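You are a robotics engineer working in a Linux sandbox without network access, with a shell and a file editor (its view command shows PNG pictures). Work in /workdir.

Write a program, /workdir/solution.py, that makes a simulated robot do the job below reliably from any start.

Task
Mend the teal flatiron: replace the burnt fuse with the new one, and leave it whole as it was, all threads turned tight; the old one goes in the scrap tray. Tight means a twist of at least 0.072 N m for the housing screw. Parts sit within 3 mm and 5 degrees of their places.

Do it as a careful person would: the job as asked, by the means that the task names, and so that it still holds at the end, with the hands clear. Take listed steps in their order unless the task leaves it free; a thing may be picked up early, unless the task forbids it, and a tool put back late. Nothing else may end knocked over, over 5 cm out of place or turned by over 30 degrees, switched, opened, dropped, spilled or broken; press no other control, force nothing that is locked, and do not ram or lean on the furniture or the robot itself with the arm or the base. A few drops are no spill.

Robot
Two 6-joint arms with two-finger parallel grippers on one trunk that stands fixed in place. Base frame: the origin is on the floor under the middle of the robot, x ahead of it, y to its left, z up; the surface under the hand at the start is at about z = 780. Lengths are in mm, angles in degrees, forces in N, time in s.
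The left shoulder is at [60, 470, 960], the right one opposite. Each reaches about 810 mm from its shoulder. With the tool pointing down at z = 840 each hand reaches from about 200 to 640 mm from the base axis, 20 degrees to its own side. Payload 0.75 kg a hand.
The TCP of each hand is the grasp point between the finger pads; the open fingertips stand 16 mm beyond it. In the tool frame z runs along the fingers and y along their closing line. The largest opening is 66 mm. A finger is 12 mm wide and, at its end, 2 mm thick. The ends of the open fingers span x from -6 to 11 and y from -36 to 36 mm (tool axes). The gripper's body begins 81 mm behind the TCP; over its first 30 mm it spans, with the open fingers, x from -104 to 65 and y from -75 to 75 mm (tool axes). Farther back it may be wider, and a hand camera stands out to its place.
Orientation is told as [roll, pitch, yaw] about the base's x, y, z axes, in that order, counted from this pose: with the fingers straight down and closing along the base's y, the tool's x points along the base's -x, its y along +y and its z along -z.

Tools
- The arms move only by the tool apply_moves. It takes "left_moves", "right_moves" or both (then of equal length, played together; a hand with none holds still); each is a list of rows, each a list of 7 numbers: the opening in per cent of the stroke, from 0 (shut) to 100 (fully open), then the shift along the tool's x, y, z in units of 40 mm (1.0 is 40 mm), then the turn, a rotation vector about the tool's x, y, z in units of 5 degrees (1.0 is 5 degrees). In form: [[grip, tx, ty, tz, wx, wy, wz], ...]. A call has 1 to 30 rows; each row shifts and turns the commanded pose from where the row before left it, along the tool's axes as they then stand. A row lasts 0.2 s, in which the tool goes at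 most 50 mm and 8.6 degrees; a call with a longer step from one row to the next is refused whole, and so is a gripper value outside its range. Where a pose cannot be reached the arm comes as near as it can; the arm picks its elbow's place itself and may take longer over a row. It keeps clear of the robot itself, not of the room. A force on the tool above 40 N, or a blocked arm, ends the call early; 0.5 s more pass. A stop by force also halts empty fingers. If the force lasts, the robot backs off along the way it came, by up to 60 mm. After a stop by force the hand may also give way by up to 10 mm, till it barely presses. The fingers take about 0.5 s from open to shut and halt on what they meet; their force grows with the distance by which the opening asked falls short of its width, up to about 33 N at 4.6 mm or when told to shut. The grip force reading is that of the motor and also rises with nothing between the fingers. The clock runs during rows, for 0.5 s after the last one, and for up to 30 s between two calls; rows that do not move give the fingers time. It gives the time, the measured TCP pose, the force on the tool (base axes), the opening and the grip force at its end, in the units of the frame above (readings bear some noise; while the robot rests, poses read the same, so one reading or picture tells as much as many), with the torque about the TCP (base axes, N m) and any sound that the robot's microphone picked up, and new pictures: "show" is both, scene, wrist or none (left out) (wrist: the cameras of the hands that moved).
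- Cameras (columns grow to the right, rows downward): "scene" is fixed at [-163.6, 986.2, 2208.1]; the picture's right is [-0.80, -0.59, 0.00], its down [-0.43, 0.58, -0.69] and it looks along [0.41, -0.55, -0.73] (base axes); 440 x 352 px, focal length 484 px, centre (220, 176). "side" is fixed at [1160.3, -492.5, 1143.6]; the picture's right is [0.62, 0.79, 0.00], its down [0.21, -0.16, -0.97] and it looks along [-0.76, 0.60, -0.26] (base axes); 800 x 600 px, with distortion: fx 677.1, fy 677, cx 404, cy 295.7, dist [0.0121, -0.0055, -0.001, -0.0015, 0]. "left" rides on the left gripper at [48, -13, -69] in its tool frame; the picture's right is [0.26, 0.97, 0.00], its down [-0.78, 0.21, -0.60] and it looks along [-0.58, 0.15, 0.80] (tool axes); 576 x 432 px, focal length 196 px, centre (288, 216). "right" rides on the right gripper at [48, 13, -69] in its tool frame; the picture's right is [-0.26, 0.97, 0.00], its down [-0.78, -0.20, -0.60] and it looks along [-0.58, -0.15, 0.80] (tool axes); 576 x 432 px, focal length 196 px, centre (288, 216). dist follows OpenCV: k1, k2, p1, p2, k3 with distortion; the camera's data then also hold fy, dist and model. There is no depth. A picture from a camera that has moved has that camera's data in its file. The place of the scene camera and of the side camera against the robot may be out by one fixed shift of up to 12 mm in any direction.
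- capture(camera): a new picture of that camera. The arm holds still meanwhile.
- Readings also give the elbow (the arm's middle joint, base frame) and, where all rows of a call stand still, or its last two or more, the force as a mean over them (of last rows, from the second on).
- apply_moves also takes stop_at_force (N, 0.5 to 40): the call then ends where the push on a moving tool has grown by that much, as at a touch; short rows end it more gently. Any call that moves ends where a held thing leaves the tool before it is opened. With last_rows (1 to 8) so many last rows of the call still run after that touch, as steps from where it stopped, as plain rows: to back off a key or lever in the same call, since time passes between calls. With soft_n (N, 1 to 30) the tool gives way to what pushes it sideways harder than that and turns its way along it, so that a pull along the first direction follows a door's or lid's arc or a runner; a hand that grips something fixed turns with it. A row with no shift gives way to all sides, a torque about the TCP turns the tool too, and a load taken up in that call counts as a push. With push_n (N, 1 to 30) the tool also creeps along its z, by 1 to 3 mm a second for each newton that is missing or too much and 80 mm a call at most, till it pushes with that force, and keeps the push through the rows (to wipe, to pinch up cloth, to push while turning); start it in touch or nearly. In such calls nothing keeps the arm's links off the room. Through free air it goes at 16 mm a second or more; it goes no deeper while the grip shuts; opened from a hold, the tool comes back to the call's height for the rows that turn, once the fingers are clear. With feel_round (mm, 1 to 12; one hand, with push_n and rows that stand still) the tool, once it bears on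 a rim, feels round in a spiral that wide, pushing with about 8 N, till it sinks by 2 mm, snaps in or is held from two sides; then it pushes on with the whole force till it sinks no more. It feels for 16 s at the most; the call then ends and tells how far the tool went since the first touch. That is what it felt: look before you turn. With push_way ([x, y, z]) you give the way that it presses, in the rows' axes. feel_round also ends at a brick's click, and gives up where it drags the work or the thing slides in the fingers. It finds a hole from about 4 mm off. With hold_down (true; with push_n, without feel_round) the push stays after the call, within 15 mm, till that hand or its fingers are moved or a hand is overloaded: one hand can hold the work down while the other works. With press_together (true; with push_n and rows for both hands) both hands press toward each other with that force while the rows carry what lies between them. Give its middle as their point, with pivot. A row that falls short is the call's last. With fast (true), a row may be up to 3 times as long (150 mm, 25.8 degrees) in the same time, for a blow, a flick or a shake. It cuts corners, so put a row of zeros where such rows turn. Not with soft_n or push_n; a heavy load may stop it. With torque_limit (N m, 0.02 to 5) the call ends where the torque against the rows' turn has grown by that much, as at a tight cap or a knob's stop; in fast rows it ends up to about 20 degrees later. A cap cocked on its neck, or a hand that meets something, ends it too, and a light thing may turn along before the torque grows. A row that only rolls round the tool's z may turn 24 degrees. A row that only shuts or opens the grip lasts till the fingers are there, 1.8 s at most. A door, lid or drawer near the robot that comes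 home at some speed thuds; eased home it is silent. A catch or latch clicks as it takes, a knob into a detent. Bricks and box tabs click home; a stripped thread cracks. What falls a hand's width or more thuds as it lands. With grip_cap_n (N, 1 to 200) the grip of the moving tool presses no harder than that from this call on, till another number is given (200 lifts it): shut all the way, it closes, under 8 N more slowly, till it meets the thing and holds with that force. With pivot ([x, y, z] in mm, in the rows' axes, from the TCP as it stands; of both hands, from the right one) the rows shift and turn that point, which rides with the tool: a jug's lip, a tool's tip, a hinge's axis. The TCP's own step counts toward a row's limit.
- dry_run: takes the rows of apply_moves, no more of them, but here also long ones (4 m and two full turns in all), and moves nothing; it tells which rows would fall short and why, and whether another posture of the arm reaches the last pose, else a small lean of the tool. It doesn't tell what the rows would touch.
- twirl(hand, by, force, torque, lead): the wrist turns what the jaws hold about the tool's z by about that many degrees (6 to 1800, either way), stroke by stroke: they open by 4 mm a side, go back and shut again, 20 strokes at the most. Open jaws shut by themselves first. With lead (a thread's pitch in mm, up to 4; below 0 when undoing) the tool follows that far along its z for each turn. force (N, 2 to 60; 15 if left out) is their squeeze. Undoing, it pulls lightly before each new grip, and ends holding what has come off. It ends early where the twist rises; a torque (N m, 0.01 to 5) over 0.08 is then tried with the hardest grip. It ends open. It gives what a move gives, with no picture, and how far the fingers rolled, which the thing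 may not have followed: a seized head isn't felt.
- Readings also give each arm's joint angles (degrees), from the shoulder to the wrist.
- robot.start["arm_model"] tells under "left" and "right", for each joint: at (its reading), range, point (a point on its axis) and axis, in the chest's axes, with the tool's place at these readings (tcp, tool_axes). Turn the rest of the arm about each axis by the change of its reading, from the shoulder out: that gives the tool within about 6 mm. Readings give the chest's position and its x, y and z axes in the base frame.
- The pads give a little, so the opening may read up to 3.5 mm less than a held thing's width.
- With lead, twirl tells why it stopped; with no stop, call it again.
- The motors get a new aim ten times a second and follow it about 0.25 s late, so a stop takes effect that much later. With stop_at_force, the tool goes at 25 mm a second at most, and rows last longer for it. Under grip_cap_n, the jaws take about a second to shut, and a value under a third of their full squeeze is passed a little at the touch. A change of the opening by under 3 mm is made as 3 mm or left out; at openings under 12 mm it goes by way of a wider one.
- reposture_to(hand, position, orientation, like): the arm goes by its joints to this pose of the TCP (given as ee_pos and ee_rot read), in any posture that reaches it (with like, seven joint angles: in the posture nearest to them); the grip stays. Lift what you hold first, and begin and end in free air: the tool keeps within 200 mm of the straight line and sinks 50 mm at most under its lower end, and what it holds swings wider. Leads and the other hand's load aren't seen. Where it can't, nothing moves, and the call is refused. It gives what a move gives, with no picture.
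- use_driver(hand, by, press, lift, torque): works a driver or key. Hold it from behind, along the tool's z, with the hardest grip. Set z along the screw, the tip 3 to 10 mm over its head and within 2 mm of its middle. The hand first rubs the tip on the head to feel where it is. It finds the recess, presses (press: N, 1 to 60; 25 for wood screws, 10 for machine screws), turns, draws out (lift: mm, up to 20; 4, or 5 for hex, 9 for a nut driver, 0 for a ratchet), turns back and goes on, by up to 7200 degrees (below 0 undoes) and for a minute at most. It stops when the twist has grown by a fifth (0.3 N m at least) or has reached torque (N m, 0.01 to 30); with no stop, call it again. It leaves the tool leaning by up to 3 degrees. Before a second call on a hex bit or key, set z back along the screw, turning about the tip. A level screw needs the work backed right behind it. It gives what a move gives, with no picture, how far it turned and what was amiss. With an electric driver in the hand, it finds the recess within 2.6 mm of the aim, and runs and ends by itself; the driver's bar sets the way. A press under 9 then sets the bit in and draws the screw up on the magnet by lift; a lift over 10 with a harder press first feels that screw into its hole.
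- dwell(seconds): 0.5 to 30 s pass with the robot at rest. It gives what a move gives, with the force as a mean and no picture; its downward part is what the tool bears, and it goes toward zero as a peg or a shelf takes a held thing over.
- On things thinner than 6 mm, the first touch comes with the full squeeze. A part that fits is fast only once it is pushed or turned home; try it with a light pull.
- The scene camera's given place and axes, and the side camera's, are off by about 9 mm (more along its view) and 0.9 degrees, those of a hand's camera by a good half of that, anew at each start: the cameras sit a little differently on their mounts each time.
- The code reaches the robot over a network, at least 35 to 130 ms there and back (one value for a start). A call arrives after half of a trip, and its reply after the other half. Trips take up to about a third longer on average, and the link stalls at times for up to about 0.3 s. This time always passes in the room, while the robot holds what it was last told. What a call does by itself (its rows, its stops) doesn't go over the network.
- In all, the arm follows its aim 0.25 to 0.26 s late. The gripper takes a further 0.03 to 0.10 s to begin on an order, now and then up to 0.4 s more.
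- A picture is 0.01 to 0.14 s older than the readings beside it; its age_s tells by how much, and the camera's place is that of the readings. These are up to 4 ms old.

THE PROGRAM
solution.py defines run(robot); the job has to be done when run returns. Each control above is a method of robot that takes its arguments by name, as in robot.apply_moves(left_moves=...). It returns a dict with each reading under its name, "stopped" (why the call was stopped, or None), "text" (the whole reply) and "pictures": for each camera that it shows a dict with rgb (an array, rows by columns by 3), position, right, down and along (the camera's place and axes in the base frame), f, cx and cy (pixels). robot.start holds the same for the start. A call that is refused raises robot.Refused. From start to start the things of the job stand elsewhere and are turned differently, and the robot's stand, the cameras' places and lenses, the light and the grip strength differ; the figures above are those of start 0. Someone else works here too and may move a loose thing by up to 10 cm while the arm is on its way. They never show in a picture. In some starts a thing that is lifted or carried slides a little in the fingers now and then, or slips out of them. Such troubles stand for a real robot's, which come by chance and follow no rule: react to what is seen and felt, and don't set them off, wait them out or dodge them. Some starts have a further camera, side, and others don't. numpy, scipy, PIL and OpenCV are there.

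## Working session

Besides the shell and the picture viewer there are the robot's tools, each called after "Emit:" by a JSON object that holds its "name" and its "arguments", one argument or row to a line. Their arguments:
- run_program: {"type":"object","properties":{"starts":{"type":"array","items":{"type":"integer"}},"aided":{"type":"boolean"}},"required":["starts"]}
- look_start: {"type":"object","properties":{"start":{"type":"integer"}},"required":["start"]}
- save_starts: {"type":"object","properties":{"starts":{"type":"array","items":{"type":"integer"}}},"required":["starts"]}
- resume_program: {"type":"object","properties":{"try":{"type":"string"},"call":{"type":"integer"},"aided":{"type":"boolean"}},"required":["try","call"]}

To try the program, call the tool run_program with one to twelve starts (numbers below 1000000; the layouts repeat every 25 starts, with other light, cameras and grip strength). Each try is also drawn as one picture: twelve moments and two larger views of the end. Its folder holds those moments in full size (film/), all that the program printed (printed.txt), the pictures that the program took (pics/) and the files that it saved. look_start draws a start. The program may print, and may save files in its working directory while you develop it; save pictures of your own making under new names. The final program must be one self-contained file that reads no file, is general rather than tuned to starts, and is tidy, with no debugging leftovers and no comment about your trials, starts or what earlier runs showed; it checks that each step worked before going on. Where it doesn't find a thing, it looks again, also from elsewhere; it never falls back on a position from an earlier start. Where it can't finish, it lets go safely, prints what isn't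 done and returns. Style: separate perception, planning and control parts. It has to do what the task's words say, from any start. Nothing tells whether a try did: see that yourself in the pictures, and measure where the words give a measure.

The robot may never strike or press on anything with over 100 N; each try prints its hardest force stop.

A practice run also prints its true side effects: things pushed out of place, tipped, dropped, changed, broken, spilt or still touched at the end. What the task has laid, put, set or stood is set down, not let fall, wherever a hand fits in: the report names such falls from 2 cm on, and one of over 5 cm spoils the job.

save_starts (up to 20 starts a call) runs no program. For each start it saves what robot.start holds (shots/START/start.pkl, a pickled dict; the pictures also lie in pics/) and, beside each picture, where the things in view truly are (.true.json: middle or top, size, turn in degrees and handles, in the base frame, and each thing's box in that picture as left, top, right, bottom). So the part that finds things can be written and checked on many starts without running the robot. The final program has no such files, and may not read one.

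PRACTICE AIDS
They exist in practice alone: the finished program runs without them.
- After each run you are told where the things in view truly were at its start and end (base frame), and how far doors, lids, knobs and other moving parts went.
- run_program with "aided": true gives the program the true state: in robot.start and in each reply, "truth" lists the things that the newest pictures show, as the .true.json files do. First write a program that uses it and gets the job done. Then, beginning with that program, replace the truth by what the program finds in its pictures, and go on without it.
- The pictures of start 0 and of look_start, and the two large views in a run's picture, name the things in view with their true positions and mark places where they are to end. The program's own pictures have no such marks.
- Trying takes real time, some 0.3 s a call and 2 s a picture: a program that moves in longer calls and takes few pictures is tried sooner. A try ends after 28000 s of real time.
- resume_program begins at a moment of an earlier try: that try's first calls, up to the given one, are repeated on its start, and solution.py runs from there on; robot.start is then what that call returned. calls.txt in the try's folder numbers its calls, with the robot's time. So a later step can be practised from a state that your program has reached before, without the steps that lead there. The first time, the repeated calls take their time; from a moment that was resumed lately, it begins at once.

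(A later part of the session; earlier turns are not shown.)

```bash
cd /workdir; cat src/d_plan.py
```

```text
PAD_X, TIP_Z = 3.4, 16.7
TIP_CORNERS = box((-1.5, 8.4), (0,), (TIP_Z,))
FARTHEST = 596.0

# Where the pads go on a part: the point between them, how far past the TCP that lies, the headings that the
# tool's x may take, the width read when it is held, the opening to come with and how low the fingertips may go.
Hold = namedtuple("Hold", "touch depth headings width opening floor", defaults=[0.0])
# A narrow on a part's way in: how high over its seat the part meets it, and with which point.
Gate = namedtuple("Gate", "height point")
Grip = namedtuple("Grip", "arm pose hold lean rotation helper", defaults=[None])
Move = namedtuple("Move", "grip pose")
Stance = namedtuple("Stance", "arm end lean toward swing")


class Part(Thing):
    """A part of the iron, and how it is handled.

    way_out: the shifts by which it leaves its seat. snap: the push that takes it home. turns: the turns at
    which it fits. anchors: spots at which the other hand may hold the iron down while the part is pulled out.
    """

    def __init__(self, name, shapes, holds, way_out, gates, snap=0, turns=(0,), anchors=()):
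        super().__init__(shapes, np.eye(4), name)
        self.holds, self.way_out = holds, np.array(way_out, float)
        self.gates, self.snap, self.turns, self.anchors = gates, snap, turns, anchors

    def seats(self, iron_pose):
        return [moved(iron_pose, self.middle, np.array([0, 0, 0, 0, 0, angle])) for angle in self.turns]


def iron_parts():
    fuse_holds = [Hold((FUSE_X, 0, 20.5), 13, (0, 180), 35.0, 48, 17.2),
                  Hold((FUSE_X, 0, 20.5), 13, (90, -90), 11.5, 27, 17.2)]
    fuse_gates = [Gate(3, (FUSE_X, 0, FLOOR))]
    handle = [(x, 0, HANDLE_TOP) for x in (-65, -45, -25, -5)]
    heel_x, between_screws = np.mean(HEEL_FACES), np.mean(list(SCREWS.values()))
    parts = [
        Part("heel rest", [HEEL], [Hold((heel_x, 0, 96), 2, (90, -90), 13.5, 27)],
             [(0, 0, 25), (-12, 0, 40), (-20, 0, 66)], [Gate(20, (heel_x, 0, 19))], snap=21, anchors=handle),
        Part("housing", [HOUSING], [Hold((-17, 0, 123), 0, (0, 180), 29.5, 46)], [(0, 0, 54)],
             [Gate(41, (NEEDLE_X, 0, 16)), Gate(7.7, (between_screws, 0, 50))]),
        Part("tank", [TANK], [Hold((-18, side * 32, 51.5), 10.5, (0, 180), 32.5, 45) for side in (1, -1)],
             [(0, 0, 40)], [Gate(15, (-18, 0, SKIRT_TOP))]),
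        Part("skirt", [SKIRT], [Hold((-18, 0, 38.5), 10.5, (0, 180), 27.3, 42)], [(0, 0, 62)],
             [Gate(32, (between_screws, 0, 26))]),
        Part("burnt fuse", [BURNT_FUSE], fuse_holds, [(0, 0, 30)], fuse_gates, turns=(0, 180)),
        Part("new fuse", [NEW_FUSE], fuse_holds, [(0, 0, 30)], fuse_gates, snap=17, turns=(0, 180)),
        Part("needle", [NEEDLE], [Hold((NEEDLE_X, 0, 74), 10, (0, 30, -30), 21.5, 36)], [(0, 0, 25)], [], snap=16,
             anchors=handle)]
    return {part.name: part for part in parts}


def aimed(point, distance, lean, toward, roll=0.0):
    """The tool pointing at a point from a distance; it leans toward a heading, which its x takes too."""
    rotation = turn([0, 0, toward + 180]) @ TOOL_DOWN @ turn([0, -lean, 0]) @ turn([0, 0, roll])
    return frame(point, rotation) @ frame((0, 0, -distance))


def touching(tool, point):
    """The tool, turned as it is, with the lowest corner of its shut fingertips on a point."""
    tips = apply(tool, TIP_CORNERS)
    return shifted(tool, point - tips[tips[:, 2].argmin()])


def hand_of(tool, gap):
    return fingers_of(tool, gap) + [Thing([PALM], tool)]


def clearance(movers, obstacles, enough=40.0):
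    """The least distance between two sets of things, below zero where they overlap."""
    least = enough
    for mover, obstacle in itertools.product(movers, obstacles):
        for one, other in ((mover, obstacle), (obstacle, mover)):
            points = apply(inverse(other.pose) @ one.pose, np.vstack([shape.skin for shape in one.shapes]))
            for shape in other.shapes:
                close = points[((points > shape.low - enough) & (points < shape.high + enough)).all(1)]
                for solid in shape.solids if len(close) else ():
                    least = min(least, (close @ solid.planes[:, :3].T + solid.planes[:, 3]).max(1).min())
    return least


def reachable(arm, pose, farthest=FARTHEST):
    if not 230 < arm.calibration.stretch(pose) <= farthest:
        return False
    q = arm.calibration.joints(pose)
    return bool((q > arm.chain.low + 7).all() and (q < arm.chain.high - 7).all() and q[4] > 12)


def within_reach(arm, pose):
    """A pose drawn toward the shoulder as far as the arm needs."""
    inward = unit((arm.chain.shoulder - pose[:3, 3]) * (1, 1, 0))
    for _ in range(100):
        if arm.calibration.stretch(pose) <= FARTHEST:
            break
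        pose = shifted(pose, 4 * inward)
    return pose


def bearing(arm, point):
    """The heading from a point to the arm's shoulder."""
    way = arm.chain.shoulder - point
    return np.degrees(np.arctan2(way[1], way[0]))


def rest_pose(arm):
    return aimed(arm.chain.shoulder * (1, 1.05, 1) + (250, 0, 120), 0, 0, 180)


def stance_pose(stance, iron_pose, roll=0.0, rise=0.0, ahead=0.7):
    """The tool with its fingertips on the deck, round a screw's head that stands out by some rise.

    The head lies only a little ahead of the axis of the roll, or the strokes would drag the iron. The tool
    leans so that the corner of the fingertips at that axis is the low one.
    """
    tool = aimed((0, 0, 0), 0, stance.lean, stance.toward, 180)
    lowest = apply(tool, TIP_CORNERS)[:, 2].min()
    head = apply(tool, (ahead, 0, (lowest + 1.9 + rise - ahead * tool[2, 0]) / tool[2, 2]))
    shift = SCREWS[stance.end] - head[0], -head[1], DECK - lowest
    return iron_pose @ shifted(tool, shift) @ frame(rotation=turn([0, 0, roll]))


class Planner:
    """Chooses arms, grips, places and ways from what is known of the bench."""

    LEANS = (0, 8, 14, 20, 26, 32, -10, -20, 38, 45)
    LIFT = np.array([[0.0, 0.0, 50.0]])

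    def __init__(self, bench, arms):
        self.bench, self.arms = bench, arms

    def obstacles(self, *left_out):
        return self.bench.others(*left_out) + [Thing([BACKDROP], self.bench.board.pose)]

    def overhead(self, *left_out):
        """What a travelling hand keeps clear of."""
        return self.obstacles(*left_out) + [Thing([ODDS_AND_ENDS], self.bench.board.pose)]

    def nearest_first(self, point):
        return sorted(self.arms, key=lambda arm: np.linalg.norm(point - arm.chain.shoulder))

    # Ways and viewpoints

    def route(self, arm, goal, held=None, grip_pose=None):
        """Joint angles along a clear way to a pose, or None."""
        obstacles, start = self.overhead(held), arm.pose
        obstacles += [Thing([OTHER_HAND], other.pose) for other in self.arms if other is not arm]

        def room(q):
            tool = arm.calibration.tool(q)
            load = [held.at(tool @ inverse(grip_pose))] if held else []
            free = clearance(hand_of(tool, max(arm.gap, arm.opening)) + load, obstacles, 22 + arm.doubt)
            return free - arm.doubt, tool[:3, 3]

        def straight(a, b):
            count = int(np.linalg.norm(offset(a, b)) / 22) + 1
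            return [arm.calibration.joints(blend(a, b, (k + 1) / count)) for k in range(count)]

        def swung(a, b):
            first, last = arm.calibration.joints(a), arm.calibration.joints(b)
            count = int(max(np.abs(last - first).max() / 7, np.abs(last - first)[:3].max() / 3)) + 1
            return list(np.linspace(first, last, count + 1)[1:])

        ends = [room(arm.q), room(arm.calibration.joints(goal))]
        levels = [0, *(max(start[2, 3], goal[2, 3]) + np.array([0, 25, 50, 80, 120, 170]))]
        demands = (0.15, 20, 1.5), (0, 20, 1.5), (0, 5, 1.5), (0, 3, 4)
        for (widening, most, slack), back, inward, level in itertools.product(demands, (0, 40), (0, 60, 130), levels):
            clear = start @ frame((0, 0, -back))
            over = [within_reach(arm, raised(pose, max(level - pose[2, 3], 0))) for pose in (clear, goal)]
            middle = arm.calibration.tool(np.mean([arm.calibration.joints(pose) for pose in over], axis=0))
            middle = shifted(middle, inward * unit((arm.chain.shoulder - middle[:3, 3]) * (1, 1, 0)))
            path = straight(start, clear) if back else []
            path += straight(clear, over[0]) + swung(over[0], middle) + swung(middle, over[1]) + straight(over[1], goal)
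            if all(free >= min([most] + [end - slack + widening * np.linalg.norm(place - at) for end, at in ends])
                   for free, place in map(room, path)):
                return path
        return None

    def overview(self, arm, point, distances=(240, 180, 300), turned=0):
        """A pose from which the arm's camera sees the surroundings of a point, or None."""
        for lean, distance in itertools.product((0, 15, 30, 45), distances):
            pose = aimed(point, distance, lean, bearing(arm, point) + turned)
            if reachable(arm, pose, 585) and clearance(hand_of(pose, 66), self.overhead()) > 30:
                return pose
        return None

    def shown(self, arm, thing, pose, opening):
        """The outline of a thing as the arm's camera would see it from a pose."""
        view = View(arm.picture, arm.calibration, arm.calibration.joints(pose), opening)
        return Outline(view, thing, self.bench.others(thing) + [self.bench.board] + view.fingers)

    def close_ups(self, thing, at_work):
        """Arms and poses for a close look at a thing, those that show most of it first."""
        options = []
        for arm, turned in itertools.product(self.arms, (0, 70, -70)):
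            pose = self.overview(arm, thing.place, (70 + thing.size / 2, 170, 240), turned)
            if pose is not None:
                worth = self.shown(arm, thing, pose, arm.STROKE).worth.sum()
                options.append((worth * (1.5 if arm in at_work else 1), arm, pose))
        return [option[1:] for option in sorted(options, key=lambda option: -option[0])]

    def lookouts(self, wanted, radius, at_work):
        """Overviews, each the one that shows most of the board's cells that are still wanted, with its aim."""
        board, options = self.bench.board, []
        places = apply(board.pose, self.bench.map.cells[::4, ::4].reshape(-1, 3))
        for x, y, turned, arm in itertools.product(range(-330, 331, 110), (-150, -50, 50), (0, 70, -70), self.arms):
            point = apply(board.pose, (x, y, 0))
            pose = self.overview(arm, point, turned=turned)
            if pose is not None:
                view = View(arm.picture, arm.calibration, arm.calibration.joints(pose), arm.STROKE)
                rays = unit(places - view.eye)
                shown = view.inside(view.project(places), 25) & (np.abs(places - point) < radius - 15).all(1)
                shown &= cast(view.eye, rays, self.bench.others() + view.fingers)[3] < 0
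                options.append((arm, pose, point, shown * rays[:, 2] ** 2))
        weights = wanted(places)
        while options:
            gains = [shown @ weights * (1.5 if arm in at_work else 1) for arm, _, _, shown in options]
            arm, pose, point, shown = options.pop(int(np.argmax(gains)))
            weights = weights * (1 - 0.95 * np.sqrt(shown))
            yield arm, pose, point

    def vantage(self, arm, thing, tool, opening):
        """Of some poses over a working pose, the one whose picture will tell a thing's place best."""
        best = None
        for rise in (45, 80, 120, 170):
            pose = within_reach(arm, raised(tool, rise))
            if reachable(arm, pose) and clearance(hand_of(pose, opening), self.obstacles()) > 4:
                outline = self.shown(arm, thing, pose, opening)
                doubt = outline.doubt(thing, Bench.LYING)
                cost = doubt[0] + doubt[1] + np.radians(doubt[5]) * thing.size / 3 + 0.002 * rise
                cost += len(outline.points) < thing.fewest_edges
                if best is None or cost < best[0]:
                    best = cost, pose

    def calibration_poses(self, arm, count):
        """Views of the iron that between them tell the most of the arm's errors, in a short round."""
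        calibration, options = arm.calibration, []
        steps = np.diag(calibration.SPREAD) * 0.01
        for x, distance, lean, aside, roll in itertools.product((-70, 50), (150, 240), (0, 20, 38), (-50, 0, 50),
                                                                (-85, 0, 85)):
            point = apply(self.bench.iron.pose, (x, 0, 55))
            pose = aimed(point, distance, lean, bearing(arm, point) + aside, roll)
            if reachable(arm, pose, 585) and clearance(hand_of(pose, 66), self.overhead(), 45) >= 45:
                q = calibration.joints(pose)
                change = [offset(calibration.camera(q), calibration.camera(q, calibration.values + s)) for s in steps]
                options.append((pose, q, np.transpose(change) / 0.01 / np.array([[1.0]] * 3 + [[0.3]] * 3)))
        covariance, chosen = np.eye(len(steps)), []
        while options and len(chosen) < count:
            gains = [np.linalg.slogdet(np.eye(6) + change @ covariance @ change.T)[1] for _, _, change in options]
            chosen.append(options.pop(int(np.argmax(gains))))
            covariance = np.linalg.inv(np.linalg.inv(covariance) + chosen[-1][2].T @ chosen[-1][2])
        poses, q = [], arm.q
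        while chosen:
            pose, q, _ = chosen.pop(int(np.argmin([np.abs(option[1] - q).max() for option in chosen])))
            poses.append(pose)
        return poses

    # Grips

    def can_hold(self, grip, part, pose, way, obstacles):
        """Whether the arm can hold a part by a grip where it lies, and along the shifts of a way."""
        tool = pose @ grip.pose
        if not all(reachable(grip.arm, shifted(tool, shift)) for shift in list(way[::-1]) + [np.zeros(3)]):
            return False
        *fingers, palm = hand_of(tool, grip.hold.opening)
        return (clearance(fingers, obstacles, 5) > -1 and clearance([palm], obstacles + [part.at(pose)], 10) > 5
                and self.over_board(tool))

    def over_board(self, tool):
        """Whether the hand's body stays above whatever may lie on the board."""
        return apply(tool, PALM.corners)[:, 2].min() > self.bench.board.pose[2, 3] + 30

    def way_out(self, part):
        return part.way_out @ self.bench.iron.pose[:3, :3].T

    def grips(self, part, pose, way, obstacles):
        """The grips that serve for a part at a pose, the most upright first."""
        arms = self.nearest_first(apply(pose, part.middle))
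        for hold, lean, arm in itertools.product(part.holds, self.LEANS, arms):
            for toward in hold.headings:
                tool = aimed(hold.touch, hold.depth, lean, toward) @ frame((-PAD_X, 0, 0))
                tool = raised(tool, max(hold.floor - apply(tool, TIP_CORNERS)[:, 2].min(), 0))
                grip = Grip(arm, tool, hold, lean, tool[:3, :3])
                if self.can_hold(grip, part, pose, way, obstacles):
                    yield grip

    def without(self, part):
        """The obstacles to handling a part: all but itself and what sits on it in the iron."""
        iron, shapes = self.bench.iron, self.bench.iron.shapes
        below = shapes[:shapes.index(part.shapes[0])] if part.shapes[0] in shapes else shapes
        return [Thing(below, iron.pose)] + self.obstacles(iron, part)

    def first_grips(self, part):
        """The grips by which a part can be taken from where it is now."""
        seated = part not in self.bench.loose
        pose, way = (self.bench.iron.pose, self.way_out(part)) if seated else (part.pose, self.LIFT)
        return sorted(self.grips(part, pose, way, self.without(part)), key=self.awkwardness)

    def awkwardness(self, grip):
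        return self.LEANS.index(grip.lean) + 2.5 * (grip.hold.width < 12)

    def steadying_poses(self, part, arm):
        """Poses in which an arm can hold the iron down next to a part, the best first."""
        options, obstacles = [], self.without(part)
        for spot, lean, aside, roll in itertools.product(part.anchors, (25, 38, 50, 62), (0, 35, -35), (0, 90, -90, 180)):
            point = apply(self.bench.iron.pose, spot)
            tool = touching(aimed(point, 0, lean, bearing(arm, point) + aside, roll), point)
            if (reachable(arm, tool, 588) and reachable(arm, raised(tool, 45)) and self.over_board(tool)
                    and clearance(hand_of(raised(tool, 8), 0), obstacles, 10) > 7
                    and clearance([Thing([PALM], tool)], obstacles, 20) > 15):
                options.append((lean + 0.2 * abs(aside) + 0.05 * abs(roll) + 0.5 * abs(spot[0] - part.middle[0]), tool))
        return [tool for _, tool in sorted(options, key=lambda option: option[0])]

    def steadied_first(self, part, grips):
        """Those grips first that leave room for the other hand to hold the iron down, each with its pose for that."""
        poses, rest = {}, []
        for grip in grips:
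            helper = next(arm for arm in self.arms if arm is not grip.arm)
            if helper not in poses:
                poses[helper] = [] if part in self.bench.loose else self.steadying_poses(part, helper)
            busy = [Thing([PALM], shifted(self.bench.iron.pose @ grip.pose, shift))
                    for shift in [(0, 0, 0), (0, 0, 80), self.way_out(part)[-1]]]
            busy += fingers_of(self.bench.iron.pose @ grip.pose, grip.hold.opening)
            tool = next((tool for tool in poses[helper]
                         if all(clearance([Thing([OTHER_HAND], tool)], [thing], 12) > 10 for thing in busy)), None)
            if tool is None:
                rest.append(grip)
            else:
                yield grip._replace(helper=(helper, inverse(self.bench.iron.pose) @ tool))
        yield from rest

    def stance(self, end):
        """How to stand over a screw: upright and with a wide swing, but the arm bent, as a stretched one shakes."""
        iron, options = self.bench.iron, []
        obstacles = self.obstacles(iron) + [Thing([HANDLE, NEEDLE], iron.pose)]
        for arm, lean, swing, aside in itertools.product(self.arms, range(16, 45, 2), (22.5, 18, 14), range(-50, 51, 10)):
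            stance = Stance(arm, end, lean, aside + 180 * (end == "rear"), min(swing, 30 - 0.4 * lean))
            strain = max(arm.calibration.stretch(stance_pose(stance, iron.pose)) - 540, 0)
            options.append((lean - 0.9 * stance.swing + 0.1 * abs(aside) + 0.02 * strain ** 2, stance))
        for _, stance in sorted(options, key=lambda option: option[0]):
            poses = [stance_pose(stance, iron.pose, side * stance.swing) for side in (1, -1, 0)]
            if all(reachable(stance.arm, raised(pose, 15)) and clearance(hand_of(pose, 14), obstacles, 10) > 4.3
                   for pose in poses):
                return stance
        return None

    # Places

    def spots(self, part, taken, margin=11):
        """Poses at which a part can stand on the bare board, the snuggest first."""
        chart = self.bench.map
        free = chart.bare.copy()
        for thing in taken:
            free &= ~chart.covered(thing, 3)
        centre = np.array(free.shape) // 2
        origin = apply(self.bench.board.pose, chart.cells[tuple(centre)])
        found, overhang = [], max(0.2 * (part.size - 225), -15)
        for yaw in heading(self.bench.board.pose) + np.arange(0, 360, 30):
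            thing = part.at(self.bench.laid(part, origin, yaw))

            def count(cells, width, beyond):
                stamp = chart.covered(thing, width).astype(np.float32)
                padded = np.pad(cells.astype(np.float32), np.c_[centre, free.shape - centre - 1], constant_values=beyond)
                return cv2.matchTemplate(padded, stamp, cv2.TM_CCORR)

            fits = (count(~free, margin, 0) < 0.5) & (count(free & False, -overhang, 1) < 0.5)
            room = count(free, 50, 0)
            found += [(room[i, j], yaw, apply(self.bench.board.pose, chart.cells[i, j]))
                      for i, j in 2 * np.argwhere(fits[::2, ::2])]
        return [self.bench.laid(part, place, yaw) for _, yaw, place in sorted(found, key=lambda spot: spot[0])]

    def parking(self, parts, later=()):
        """A grip and a spot for the first of some parts, such that the others find room too; or None."""
        jobs = [(part, list(itertools.islice(self.steadied_first(part, self.first_grips(part)), 8))) for part in parts]
        hands = [thing for part in list(parts) + list(later) for grip in self.first_grips(part)[:1]
                 for thing in hand_of((part if part in self.bench.loose else self.bench.iron).pose @ grip.pose, 50)]
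        order = sorted(range(len(jobs)), key=lambda k: -jobs[k][0].size)

        def arrange(moves, parked, used, margin, budget):
            if len(moves) == len(jobs):
                return moves
            part, grips = jobs[order[len(moves)]]
            spots = self.spots(part, self.bench.others(part) + parked, margin)
            obstacles = self.obstacles(part) + parked
            for grip in grips:
                tried = []
                for pose in spots:
                    if (len(tried) < 4 and all(np.linalg.norm(offset(pose, other)) > 45 for other in tried)
                            and self.can_hold(grip, part, pose, self.LIFT, obstacles)
                            and clearance(used, [part.at(pose)], 20) > 12):
                        if next(budget, None) is None:
                            return None
                        tried.append(pose)
                        plan = arrange(moves + [Move(grip, pose)], parked + [part.at(pose)],
                                       used + hand_of(pose @ grip.pose, 50), margin, budget)
                        if plan:
                            return plan
            return None

        for margin, tries in ((16, 40), (11, 80), (7, 120)):
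            plan = arrange([], [], hands, margin, iter(range(tries)))
            if plan:
                return plan[order.index(0)]
        return self.parking(parts[:-1], later) if len(parts) > 1 else None

    def carry(self, part, goals, way):
        """The move that takes a part to one of some goals, or else to where another grip can take it on."""
        obstacles, grips = self.without(part), self.first_grips(part)
        for grip, goal in itertools.product(grips, goals):
            if self.can_hold(grip, part, goal, way, obstacles):
                return Move(grip, goal), True
        onward = sorted((grip for goal in goals[::max(len(goals) // 4, 1)]
                         for grip in self.grips(part, goal, way, obstacles)),
                        key=self.awkwardness)
        obstacles = self.obstacles(part)
        for margin, most in ((22, 2), (22, 6), (12, 6), (10, 40)):
            for pose in self.spots(part, self.bench.others(part), margin)[::-1]:
                if any(self.can_hold(grip, part, pose, self.LIFT, obstacles) for grip in onward[:most]):
                    for grip in grips[:most]:
                        if self.can_hold(grip, part, pose, self.LIFT, obstacles):
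                            return Move(grip, pose), False
        return None, False
```

```bash
cd /workdir; cat src/c_vision.py
```

```text
EDGE_TRUST = 0.5
UNSEEN = 0.12


def tone(rgb):
    return np.log(np.asarray(rgb, np.float32) + 10)


def likeness(tones, wanted):
    """How well colours agree, from 0 to 1. Light and shade count less than hue."""
    gap = tones - wanted
    level = gap.mean(-1)
    allowed = 0.07 + 0.3 * np.linalg.norm(wanted - wanted.mean(-1, keepdims=True), axis=-1)
    hue = np.sum((gap - level[..., None]) ** 2, axis=-1) / allowed ** 2
    return 1 / (1 + hue + (level / 0.45) ** 2)


class Thing:
    """Shapes that move as one, and where they are."""

    def __init__(self, shapes, pose, name=""):
        self.shapes, self.pose, self.name = list(shapes), pose, name

    @property
    def solids(self):
        return [solid for shape in self.shapes for solid in shape.solids]

    @property
    def corners(self):
        return np.vstack([shape.corners for shape in self.shapes])

    @property
    def middle(self):
        corners = self.corners
        return (corners.min(0) + corners.max(0)) / 2

    @property
    def foot(self):
        """The height, in its own frame, of what it stands on."""
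        return self.shapes[0].corners[:, 2].min()

    @property
    def place(self):
        return apply(self.pose, self.middle)

    @property
    def size(self):
        return np.linalg.norm(np.ptp(self.corners, axis=0))

    @property
    def fewest_edges(self):
        """How many edge points have to be in view to tell it from something else."""
        return 0.4 * self.size

    @property
    def headings(self):
        """The turns at which to try it in a search: half a circle if both its ends look alike."""
        return range(0, 180 if self.shapes[0] in (NEW_FUSE, BURNT_FUSE, TRAY) else 360, 12)

    def at(self, pose):
        return Thing(self.shapes, pose)


def fingers_of(tool, gap):
    return [Thing([FINGER], tool @ np.diag([1.0, side, 1.0, 1.0]) @ frame((0, gap / 2, 0))) for side in (1, -1)]


def cast(origin, rays, things):
    """Follows unit rays to what they hit first: its distance, its colour, the light on it, the thing's index."""
    count = len(rays)
    depth, colour, light, owner = np.full(count, np.inf), np.zeros((count, 3)), np.ones(count), np.full(count, -1)
    for index, thing in enumerate(things):
        eye, ways = apply(inverse(thing.pose), origin), rays @ thing.pose[:3, :3]
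        for solid in thing.solids:
            toward = solid.middle - eye
            near = np.flatnonzero(toward @ toward - (ways @ toward) ** 2 < solid.radius ** 2)
            slope = ways[near] @ solid.planes[:, :3].T
            reach = -(solid.planes[:, :3] @ eye + solid.planes[:, 3]) / np.where(slope == 0, 1e-12, slope)
            entries = np.where(slope < 0, reach, -np.inf)
            entry = entries.max(1)
            hit = (entry > 0) & (entry < np.where(slope >= 0, reach, np.inf).min(1)) & (entry < depth[near])
            near = near[hit]
            depth[near], colour[near], owner[near] = entry[hit], solid.colour, index
            light[near] = 0.7 + 0.3 * solid.planes[entries[hit].argmax(1), :3] @ thing.pose[2, :3]
    return depth, colour, light, owner


class View:
    """What a hand's camera sees at given joint readings and opening."""

    def __init__(self, picture, calibration, q, gap):
        self.rgb = picture["rgb"]
        self.f, self.centre = picture["f"], np.array([picture["cx"], picture["cy"]])
        self.size = np.array(self.rgb.shape[1::-1])
        self.calibration, self.q, self.gap = calibration, q, gap
        self.refresh()

    def refresh(self):
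        self.camera, self.tool = self.calibration.camera(self.q), self.calibration.tool(self.q)
        self.eye = self.camera[:3, 3]
        self.fingers = fingers_of(self.tool, self.gap)

    def project(self, points, camera=None):
        camera = self.camera if camera is None else camera
        local = (points - camera[:3, 3]) @ camera[:3, :3]
        return local[..., :2] / np.maximum(local[..., 2:], 1e-3) * self.f + self.centre

    def rays(self, pixels):
        return unit(np.c_[(pixels - self.centre) / self.f, np.ones(len(pixels))]) @ self.camera[:3, :3].T

    def inside(self, pixels, margin=4):
        return ((pixels > margin) & (pixels < self.size - margin)).all(-1)

    def colours(self, pixels):
        grid = (pixels - 0.5).astype(np.float32).reshape(len(pixels), -1, 2)
        found = cv2.remap(self.rgb, grid, None, cv2.INTER_LINEAR, borderMode=cv2.BORDER_REPLICATE)
        return found.reshape(*pixels.shape[:-1], 3)

    def pixel_grid(self, step):
        return np.mgrid[step / 2:self.size[0]:step, step / 2:self.size[1]:step].reshape(2, -1).T

    def develop(self, gains):
        """Smooths the grain and applies colour gains."""
        self.rgb = cv2.GaussianBlur(self.rgb.astype(np.float32), (0, 0), 0.6) * np.float32(gains)

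    def balance(self, board, others):
        """Takes the camera's colour cast and exposure out, going by the bare board. Returns the gains."""
        pixels = self.pixel_grid(10)
        bare = cast(self.eye, self.rays(pixels), [board] + others + self.fingers)[3] == 0
        if bare.sum() >= 25:
            gains = np.array(WOOD) / np.maximum(np.median(self.colours(pixels[bare]), axis=0), 1)
            if np.ptp(np.log(gains)) < 0.45 and abs(np.log(gains.mean())) < 0.8:
                self.rgb = self.rgb * np.float32(gains)
                return gains
        return np.ones(3)


class Outline:
    """The edge points of a thing that a view should show, and where it does show them."""

    def __init__(self, view, thing, others):
        self.view = view
        eye = np.r_[apply(inverse(thing.pose), view.eye), 1]
        facing = np.vstack([shape.sides @ eye for shape in thing.shapes]) > 0
        sharp = np.concatenate([shape.sharp for shape in thing.shapes])
        crisp = np.concatenate([shape.crisp for shape in thing.shapes])
        index = np.flatnonzero(crisp & ((facing[:, 0] != facing[:, 1]) | (facing.all(1) & sharp)))
        points = np.vstack([shape.points for shape in thing.shapes])[index]
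        tangents = np.vstack([shape.tangents for shape in thing.shapes])[index]
        places = apply(thing.pose, points)
        pixels = view.project(places)
        along = view.project(apply(thing.pose, points + 0.1 * tangents)) - pixels
        normals = unit(along)[:, ::-1] * (1, -1)
        distance = np.linalg.norm(places - view.eye, axis=1)
        keep = np.flatnonzero(view.inside(pixels) & (np.linalg.norm(along, axis=1) * distance > 0.03 * view.f))
        scene = [thing] + others
        keep = keep[cast(view.eye, view.rays(pixels[keep]), scene)[0] > distance[keep] - 0.8]
        keep = keep[np.unique(np.c_[pixels[keep] // 3, np.abs(normals[keep, 0]) > 0.7], axis=0, return_index=True)[1]]
        probes = (pixels[keep, None] + normals[keep, None] * np.array([[-1.5], [1.5], [-4], [4]])).reshape(-1, 2)
        depth, colour, light, owner = cast(view.eye, view.rays(probes), scene)
        hidden = ((owner > 0) & (depth < np.repeat(distance[keep], 4) - 3)).reshape(-1, 4).any(1)
        known, wanted = (owner >= 0).reshape(-1, 4), tone(colour * light[:, None]).reshape(-1, 4, 3)
        clear = ~hidden & (np.linalg.norm(wanted[:, 0] - wanted[:, 1], axis=1) > 0.15)
        keep, known, wanted = keep[clear], known[clear], wanted[clear]
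        self.points, self.normals, self.pixels = points[keep], normals[keep], pixels[keep]
        self.known, self.wanted = known[:, :2], wanted[:, :2]
        crowded = (np.linalg.norm(wanted[:, :2] - wanted[:, 2:], axis=2) > 0.5).any(1)
        self.worth = np.where(crowded, 0.35, 1.0)
        self.weights = np.zeros(len(keep))

    def search(self, reach):
        """Looks across each edge, so many pixels either way, for a step between the colours that belong there."""
        if not len(self.points):
            return self
        steps = np.arange(-reach - 3, reach + 4)
        line = self.pixels[:, None] + self.normals[:, None] * steps[:, None]
        along = self.normals[:, None, ::-1] * (1, -1)
        profile = sum(self.view.colours(line + along * k) for k in (-1, 0, 1)) / 3
        slope = np.linalg.norm(profile[:, 2:] - profile[:, :-2], axis=2)[:, 1:-1]
        before, at, after = slope[:, :-2], slope[:, 1:-1], slope[:, 2:]
        tones = tone(profile)
        sides = tones[:, 1:-5], tones[:, 5:-1]
        change = sides[1] - sides[0]
        strength = np.linalg.norm(change, axis=2)
        score = np.minimum(strength / 0.25, 1) * (strength > 0.06) * (at >= before) * (at > after)
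        for k in (0, 1):
            fits = likeness(sides[k], self.wanted[:, None, k])
            score *= np.where(self.known[:, k, None], 0.2 + 0.8 * fits, 0.7) ** 0.7
        agreement = np.sum(unit(change) * unit(self.wanted[:, 1] - self.wanted[:, 0])[:, None], axis=2)
        score *= np.where(self.known.all(1)[:, None], np.clip(0.55 + 0.6 * agreement, 0.15, 1), 1)
        best = np.arange(len(score)), (score * np.sqrt(at) * np.exp(-(steps[3:-3] / (reach + 1)) ** 2)).argmax(1)
        fine = 0.5 * (after[best] - before[best]) / np.maximum(2 * at[best] - before[best] - after[best], 1e-3)
        self.pixels = self.pixels + self.normals * (steps[3:-3][best[1]] + np.clip(fine, -0.5, 0.5))[:, None]
        self.weights = np.minimum(score[best] / 0.35, 1) * self.worth
        return self

    def misses(self, pose, camera=None):
        """Pixels by which the edges found lie off those of the thing at a pose."""
        return np.sum((self.view.project(apply(pose, self.points), camera) - self.pixels) * self.normals, axis=1)

    def doubt(self, thing, spread):
        """How unsure the thing's pose would remain if all these edges were found."""
        covariance = robust_fit(lambda change: self.misses(moved(thing.pose, thing.middle, change)),
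                                self.worth, np.zeros(6), np.array(spread, float), 1, rounds=1)[1]
        return np.sqrt(np.diag(covariance))


def robust_fit(misses, weights, values, spread, scale, rounds=3):
    """Values, expected within their spread of zero, that make most of the misses small; and their covariance."""
    now = misses(values)
    jacobian = np.column_stack([(misses(values + step) - now) / 0.01 for step in np.diag(spread) * 0.01])
    for _ in range(rounds):
        trust = weights / (1 + (now / scale) ** 2) ** 2 * EDGE_TRUST
        system = jacobian.T @ (jacobian * trust[:, None]) + np.eye(len(values))
        values = values - spread * np.linalg.solve(system, jacobian.T @ (now * trust) + values / spread)
        now = misses(values)
    return values, np.linalg.inv(system) * np.outer(spread, spread)


def moved(pose, pivot, change):
    """A pose after a shift and a turn about a pivot, all in its own axes."""
    return pose @ frame(pivot + change[:3], turn(change[3:])) @ frame(-pivot)


class Sighting:
    """A thing's pose as fitted to its edges in some views, and how well they bear it out."""

    def __init__(self, views, thing, others, spread, reaches=(8, 5, 3, 2), pivot=None):
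        pivot = thing.middle if pivot is None else pivot
        change, self.pose = np.zeros(6), thing.pose
        for reach in reaches:
            self.outlines = [Outline(view, thing.at(self.pose), others + view.fingers).search(reach) for view in views]
            weights = np.concatenate([outline.weights for outline in self.outlines])
            change, covariance = robust_fit(lambda c: self.misses(moved(thing.pose, pivot, c)), weights, change,
                                            np.array(spread, float), 0.6 * reach)
            self.pose = moved(thing.pose, pivot, change)
        self.count = len(weights)
        worth = sum(outline.worth.sum() for outline in self.outlines)
        self.quality = float(np.sum(weights * (np.abs(self.misses(self.pose)) < 1.2)) / (worth + 4))
        self.doubt = np.sqrt(np.diag(covariance))

    @property
    def borne_out(self):
        return self.quality > 0.5 or self.quality > 0.38 and self.count > 200

    def misses(self, pose):
        return np.concatenate([outline.misses(pose) for outline in self.outlines])


def patches(eye, thing, board):
    """Spots on a thing and on the board round it, as seen from a point, and their colours."""
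    middle, radius = thing.place, thing.size * 0.6
    across = np.linalg.svd((middle - eye)[None])[2][1:]
    rays = unit(middle - eye + np.mgrid[-1:1:26j, -1:1:26j].reshape(2, -1).T @ across * radius)
    depth, colour, _, owner = cast(eye, rays, [thing])
    own = owner == 0
    round_it = ndimage.binary_dilation(own.reshape(26, 26), iterations=2).ravel() & ~own & (rays[:, 2] < -0.1)
    depth[round_it], colour[round_it] = (board.pose[2, 3] - eye[2]) / rays[round_it, 2], WOOD
    used = own | round_it
    return eye + rays[used] * depth[used, None], colour[used]


def candidates(views, thing, board, screens, radius, turns, count=4):
    """The poses within a radius and a set of turns at which a thing's colours fit the views best."""
    size, middle = thing.size, thing.place
    step = np.clip(size / 20, 3, 10)
    axis = np.arange(-(radius // step), radius // step + 1) * step
    shifts = np.stack(np.meshgrid(axis, axis, [0], indexing="ij"), -1).reshape(-1, 3)
    poses = [frame(middle, turn([0, 0, angle])) @ frame(-middle) @ thing.pose for angle in turns]
    scores = np.zeros((len(poses), len(shifts)))
    for view in views:
        covered = cast(view.eye, view.rays(view.pixel_grid(4)), screens + view.fingers)[3] >= 0
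        shown = np.kron(~covered.reshape(view.size // 4).T, np.ones((4, 4), bool))
        tones = tone(view.rgb)
        fits = {colour: likeness(tones, tone(np.array(colour) * 0.9)) ** 2
                for colour in {solid.colour for solid in thing.solids} | {WOOD}}
        maps = {colour: np.float32(np.where(shown, fit / (sum(fits.values()) + 0.06), UNSEEN))
                for colour, fit in fits.items()}
        moves = np.float32(shifts @ view.camera[:3, :3])[:, None]
        for score, pose in zip(scores, poses):
            places, colours = patches(view.eye, thing.at(pose), board)
            kinds, kind, counts = np.unique(colours, axis=0, return_inverse=True, return_counts=True)
            for index, colour in enumerate(map(tuple, kinds)):
                local = np.float32(apply(inverse(view.camera), places[kind.ravel() == index])) + moves
                pixels = local[..., :2] / np.maximum(local[..., 2:], 1) * np.float32(view.f) + np.float32(view.centre)
                found = np.concatenate([cv2.remap(maps[colour], part, None, cv2.INTER_NEAREST, borderValue=UNSEEN)
                                        for part in np.array_split(pixels, len(pixels) // 30000 + 1)])
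                score += np.log(found.mean(1) + 0.02) * np.sqrt(counts[index]) / np.sqrt(counts).sum()
    scores = np.exp(scores / len(views))
    found = []
    for _ in range(count):
        k, i = np.unravel_index(scores.argmax(), scores.shape)
        if scores[k, i] > 1.5 * UNSEEN:
            found.append((scores[k, i], shifted(poses[k], shifts[i])))
        scores[np.ix_(np.abs(wrap(np.array(turns) - turns[k])) < 35,
                      np.linalg.norm(shifts - shifts[i], axis=1) < size / 4)] = -1
    return found


def find_head(view, place, reach=10.0):
    """Where, level with a place and near it, a screw's head shows as a disc on the teal deck; or None."""
    step = 0.3
    axis = np.arange(-reach - 6, reach + 6, step)
    places = place + np.stack(np.meshgrid(axis, axis, [0], indexing="ij"), -1)[:, :, 0]
    tones = tone(view.colours(view.project(places)))
    teal = np.clip((tones[..., 1:].mean(-1) - tones[..., 0]) / 0.4, 0, 1)
    shown = cast(view.eye, unit(places.reshape(-1, 3) - view.eye), view.fingers)[3].reshape(teal.shape) < 0
    shown = np.float32(ndimage.binary_erosion(shown, iterations=2))
    radius = np.hypot(*np.mgrid[-20:21, -20:21]) * step

    def mean(zone, if_hidden):
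        kernel = np.float32(zone / zone.sum())
        return (cv2.filter2D(teal * shown, -1, kernel) + 0.03 * if_hidden) / (cv2.filter2D(shown, -1, kernel) + 0.03)

    contrast = (mean((radius > 4.1) & (radius < 5.9), 0) - mean(radius < 3.9, 1))[20:-20, 20:-20]
    best = np.unravel_index(contrast.argmax(), contrast.shape)
    return places[20:-20, 20:-20][best] if contrast[best] > 0.4 else None


def calibrate(calibration, outlines, finger_outlines, things, spreads, scale):
    """Fits an arm's calibration, and the poses of some things, to edges found in its views.

    outlines holds one list of Outlines for each thing; finger_outlines holds (Outline, which finger).
    """
    count = len(calibration.SPREAD)
    views = {id(outline.view): outline.view for group in outlines for outline in group}

    def poses(values):
        return [moved(thing.pose, thing.middle, change) for thing, change in zip(things, values[count:].reshape(-1, 6))]

    def misses(values):
        cameras = {key: calibration.camera(view.q, values[:count]) for key, view in views.items()}
        mount = calibration.camera_in_tool(values[:count])
        return np.concatenate(
            [outline.misses(pose, cameras[id(outline.view)])
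             for group, pose in zip(outlines, poses(values)) for outline in group]
            + [outline.misses(fingers_of(np.eye(4), outline.view.gap)[k].pose, mount) for outline, k in finger_outlines])

    weights = np.concatenate([outline.weights * 0.3 for group in outlines for outline in group]
                             + [outline.weights * 0.3 for outline, _ in finger_outlines])
    values = robust_fit(misses, weights, np.r_[calibration.values, np.zeros(6 * len(things))],
                        np.r_[calibration.SPREAD, np.ravel(spreads)], scale)[0]
    calibration.values = values[:count]
    for thing, pose in zip(things, poses(values)):
        thing.pose = pose
    for view in views.values():
        view.refresh()


class BoardMap:
    """Which cells of the job board were last seen bare."""

    CELL = 5.0

    def __init__(self, board):
        self.board = board
        low, high = board.corners.min(0), board.corners.max(0)
        grid = np.mgrid[low[0] + 2:high[0]:self.CELL, low[1] + 2:high[1]:self.CELL, 0:1]
        self.cells = np.moveaxis(grid, 0, -1)[:, :, 0]
        self.bare = np.zeros(self.cells.shape[:2], bool)
        self.steepness = np.zeros(self.bare.shape)

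    def update(self, view, things):
        """Takes in a view, except where one from more straight above has told already, or a thing's shade lies."""
        places = apply(self.board.pose, self.cells)
        rays = unit(places - view.eye)
        seen = view.inside(view.project(places)) & (np.linalg.norm(places - view.eye, axis=2) < 620)
        seen[seen] = cast(view.eye, rays[seen], things + view.fingers)[3] < 0
        steepness = -rays[..., 2]
        seen = ndimage.binary_erosion(seen, iterations=2, border_value=1)
        seen &= steepness > np.clip(self.steepness, 0.4, 0.8)
        for thing in things:
            seen &= ~(self.bare & self.covered(thing, 0.12 * thing.size + 5))
        spots = places[:, :, None] + box((-2, 0, 2), (-2, 0, 2), (0,))
        gap = tone(view.colours(view.project(spots))) - tone(WOOD)
        levels = gap.mean(-1)
        level, hue = levels.mean(-1), np.linalg.norm((gap - levels[..., None]).mean(-2), axis=-1)
        bare = (hue < 0.085) & (level > -0.8) & (level < 0.2) & ((hue < 0.05) | (np.ptp(levels, axis=-1) < 0.2))
        self.bare[seen], self.steepness[seen] = bare[seen], steepness[seen]
        blots = ndimage.label(~self.bare, np.ones((3, 3)))[0]
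        self.bare |= np.bincount(blots.ravel())[blots] < 6
        self.bare = np.pad(self.bare[2:-2, 2:-2], 2, mode="edge")

    def covered(self, thing, margin):
        """The cells under a thing, and those within a margin of it."""
        corners = apply(inverse(self.board.pose) @ thing.pose, thing.corners)[:, :2]
        sides = ConvexHull(corners).equations
        return (self.cells[..., :2] @ sides[:, :2].T + sides[:, 2]).max(-1) < margin


class Bench:
    """What is known of the things at the bench, kept up to date from views."""

    LYING = (4, 4, 1.0, 0.4, 0.4, 3)
    CLOSE = (2, 2, 1.0, 0.4, 0.4, 1.5)
    UNSURE = (8, 8, 10, 4, 4, 6)
    FAR = (22, 16, 12, 10, 8, 6, 5, 4, 3, 2)

    def __init__(self, iron):
        self.iron = iron
        self.board = Thing([BOARD], iron.pose)
        self.map = BoardMap(self.board)
        self.loose, self.hands = [], []

    def others(self, *left_out):
        return [thing for thing in [self.iron] + self.loose + self.hands if thing not in left_out]

    def laid(self, thing, place, yaw, on=None):
        """The pose of a thing that stands on the board, or at a height, with its middle over a place."""
        height = self.board.pose[2, 3] if on is None else on
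        return frame((place[0], place[1], height), turn([0, 0, yaw])) @ frame(-np.r_[thing.middle[:2], thing.foot])

    def ground(self, thing):
        """The height of what a thing stands on: the board, or the floor of the tray."""
        in_tray = any(TRAY in other.shapes and np.linalg.norm(other.place - thing.place) < 40
                      for other in self.others(thing))
        return self.board.pose[2, 3] + TRAY_FLOOR * in_tray

    def sighting(self, thing, views, spread, pose=None, **options):
        return Sighting(views, thing if pose is None else thing.at(pose), self.others(thing) + [self.board],
                        spread, **options)

    def confirm(self, thing, views, spread=LYING):
        """Corrects a thing's pose if the views show it about where it was."""
        level = self.laid(thing, thing.place, heading(thing.pose), self.ground(thing))
        seen = self.sighting(thing, views, spread, level)
        if not seen.borne_out:
            return False
        thing.pose = seen.pose
        return True

    def seek(self, thing, views, radius, turns=range(0, 360, 12), spread=LYING, reaches=(8, 5, 3, 2)):
        """Searches the views for a thing that may have been shifted and turned."""
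        best, best_pose = 0, None
        for score, pose in candidates(views, thing, self.board, [], radius, turns):
            pose = self.sighting(thing, views, np.multiply(spread, (2, 2, 1.5, 1.2, 1.2, 2.5)), pose,
                                 reaches=reaches).pose
            seen = self.sighting(thing, views, spread, pose, reaches=(4, 2, 2))
            if seen.quality > 0.55 and seen.count >= thing.fewest_edges and seen.quality + score > best:
                best, best_pose = seen.quality + score, seen.pose
        if best_pose is not None:
            thing.pose = best_pose
        return best_pose is not None
```

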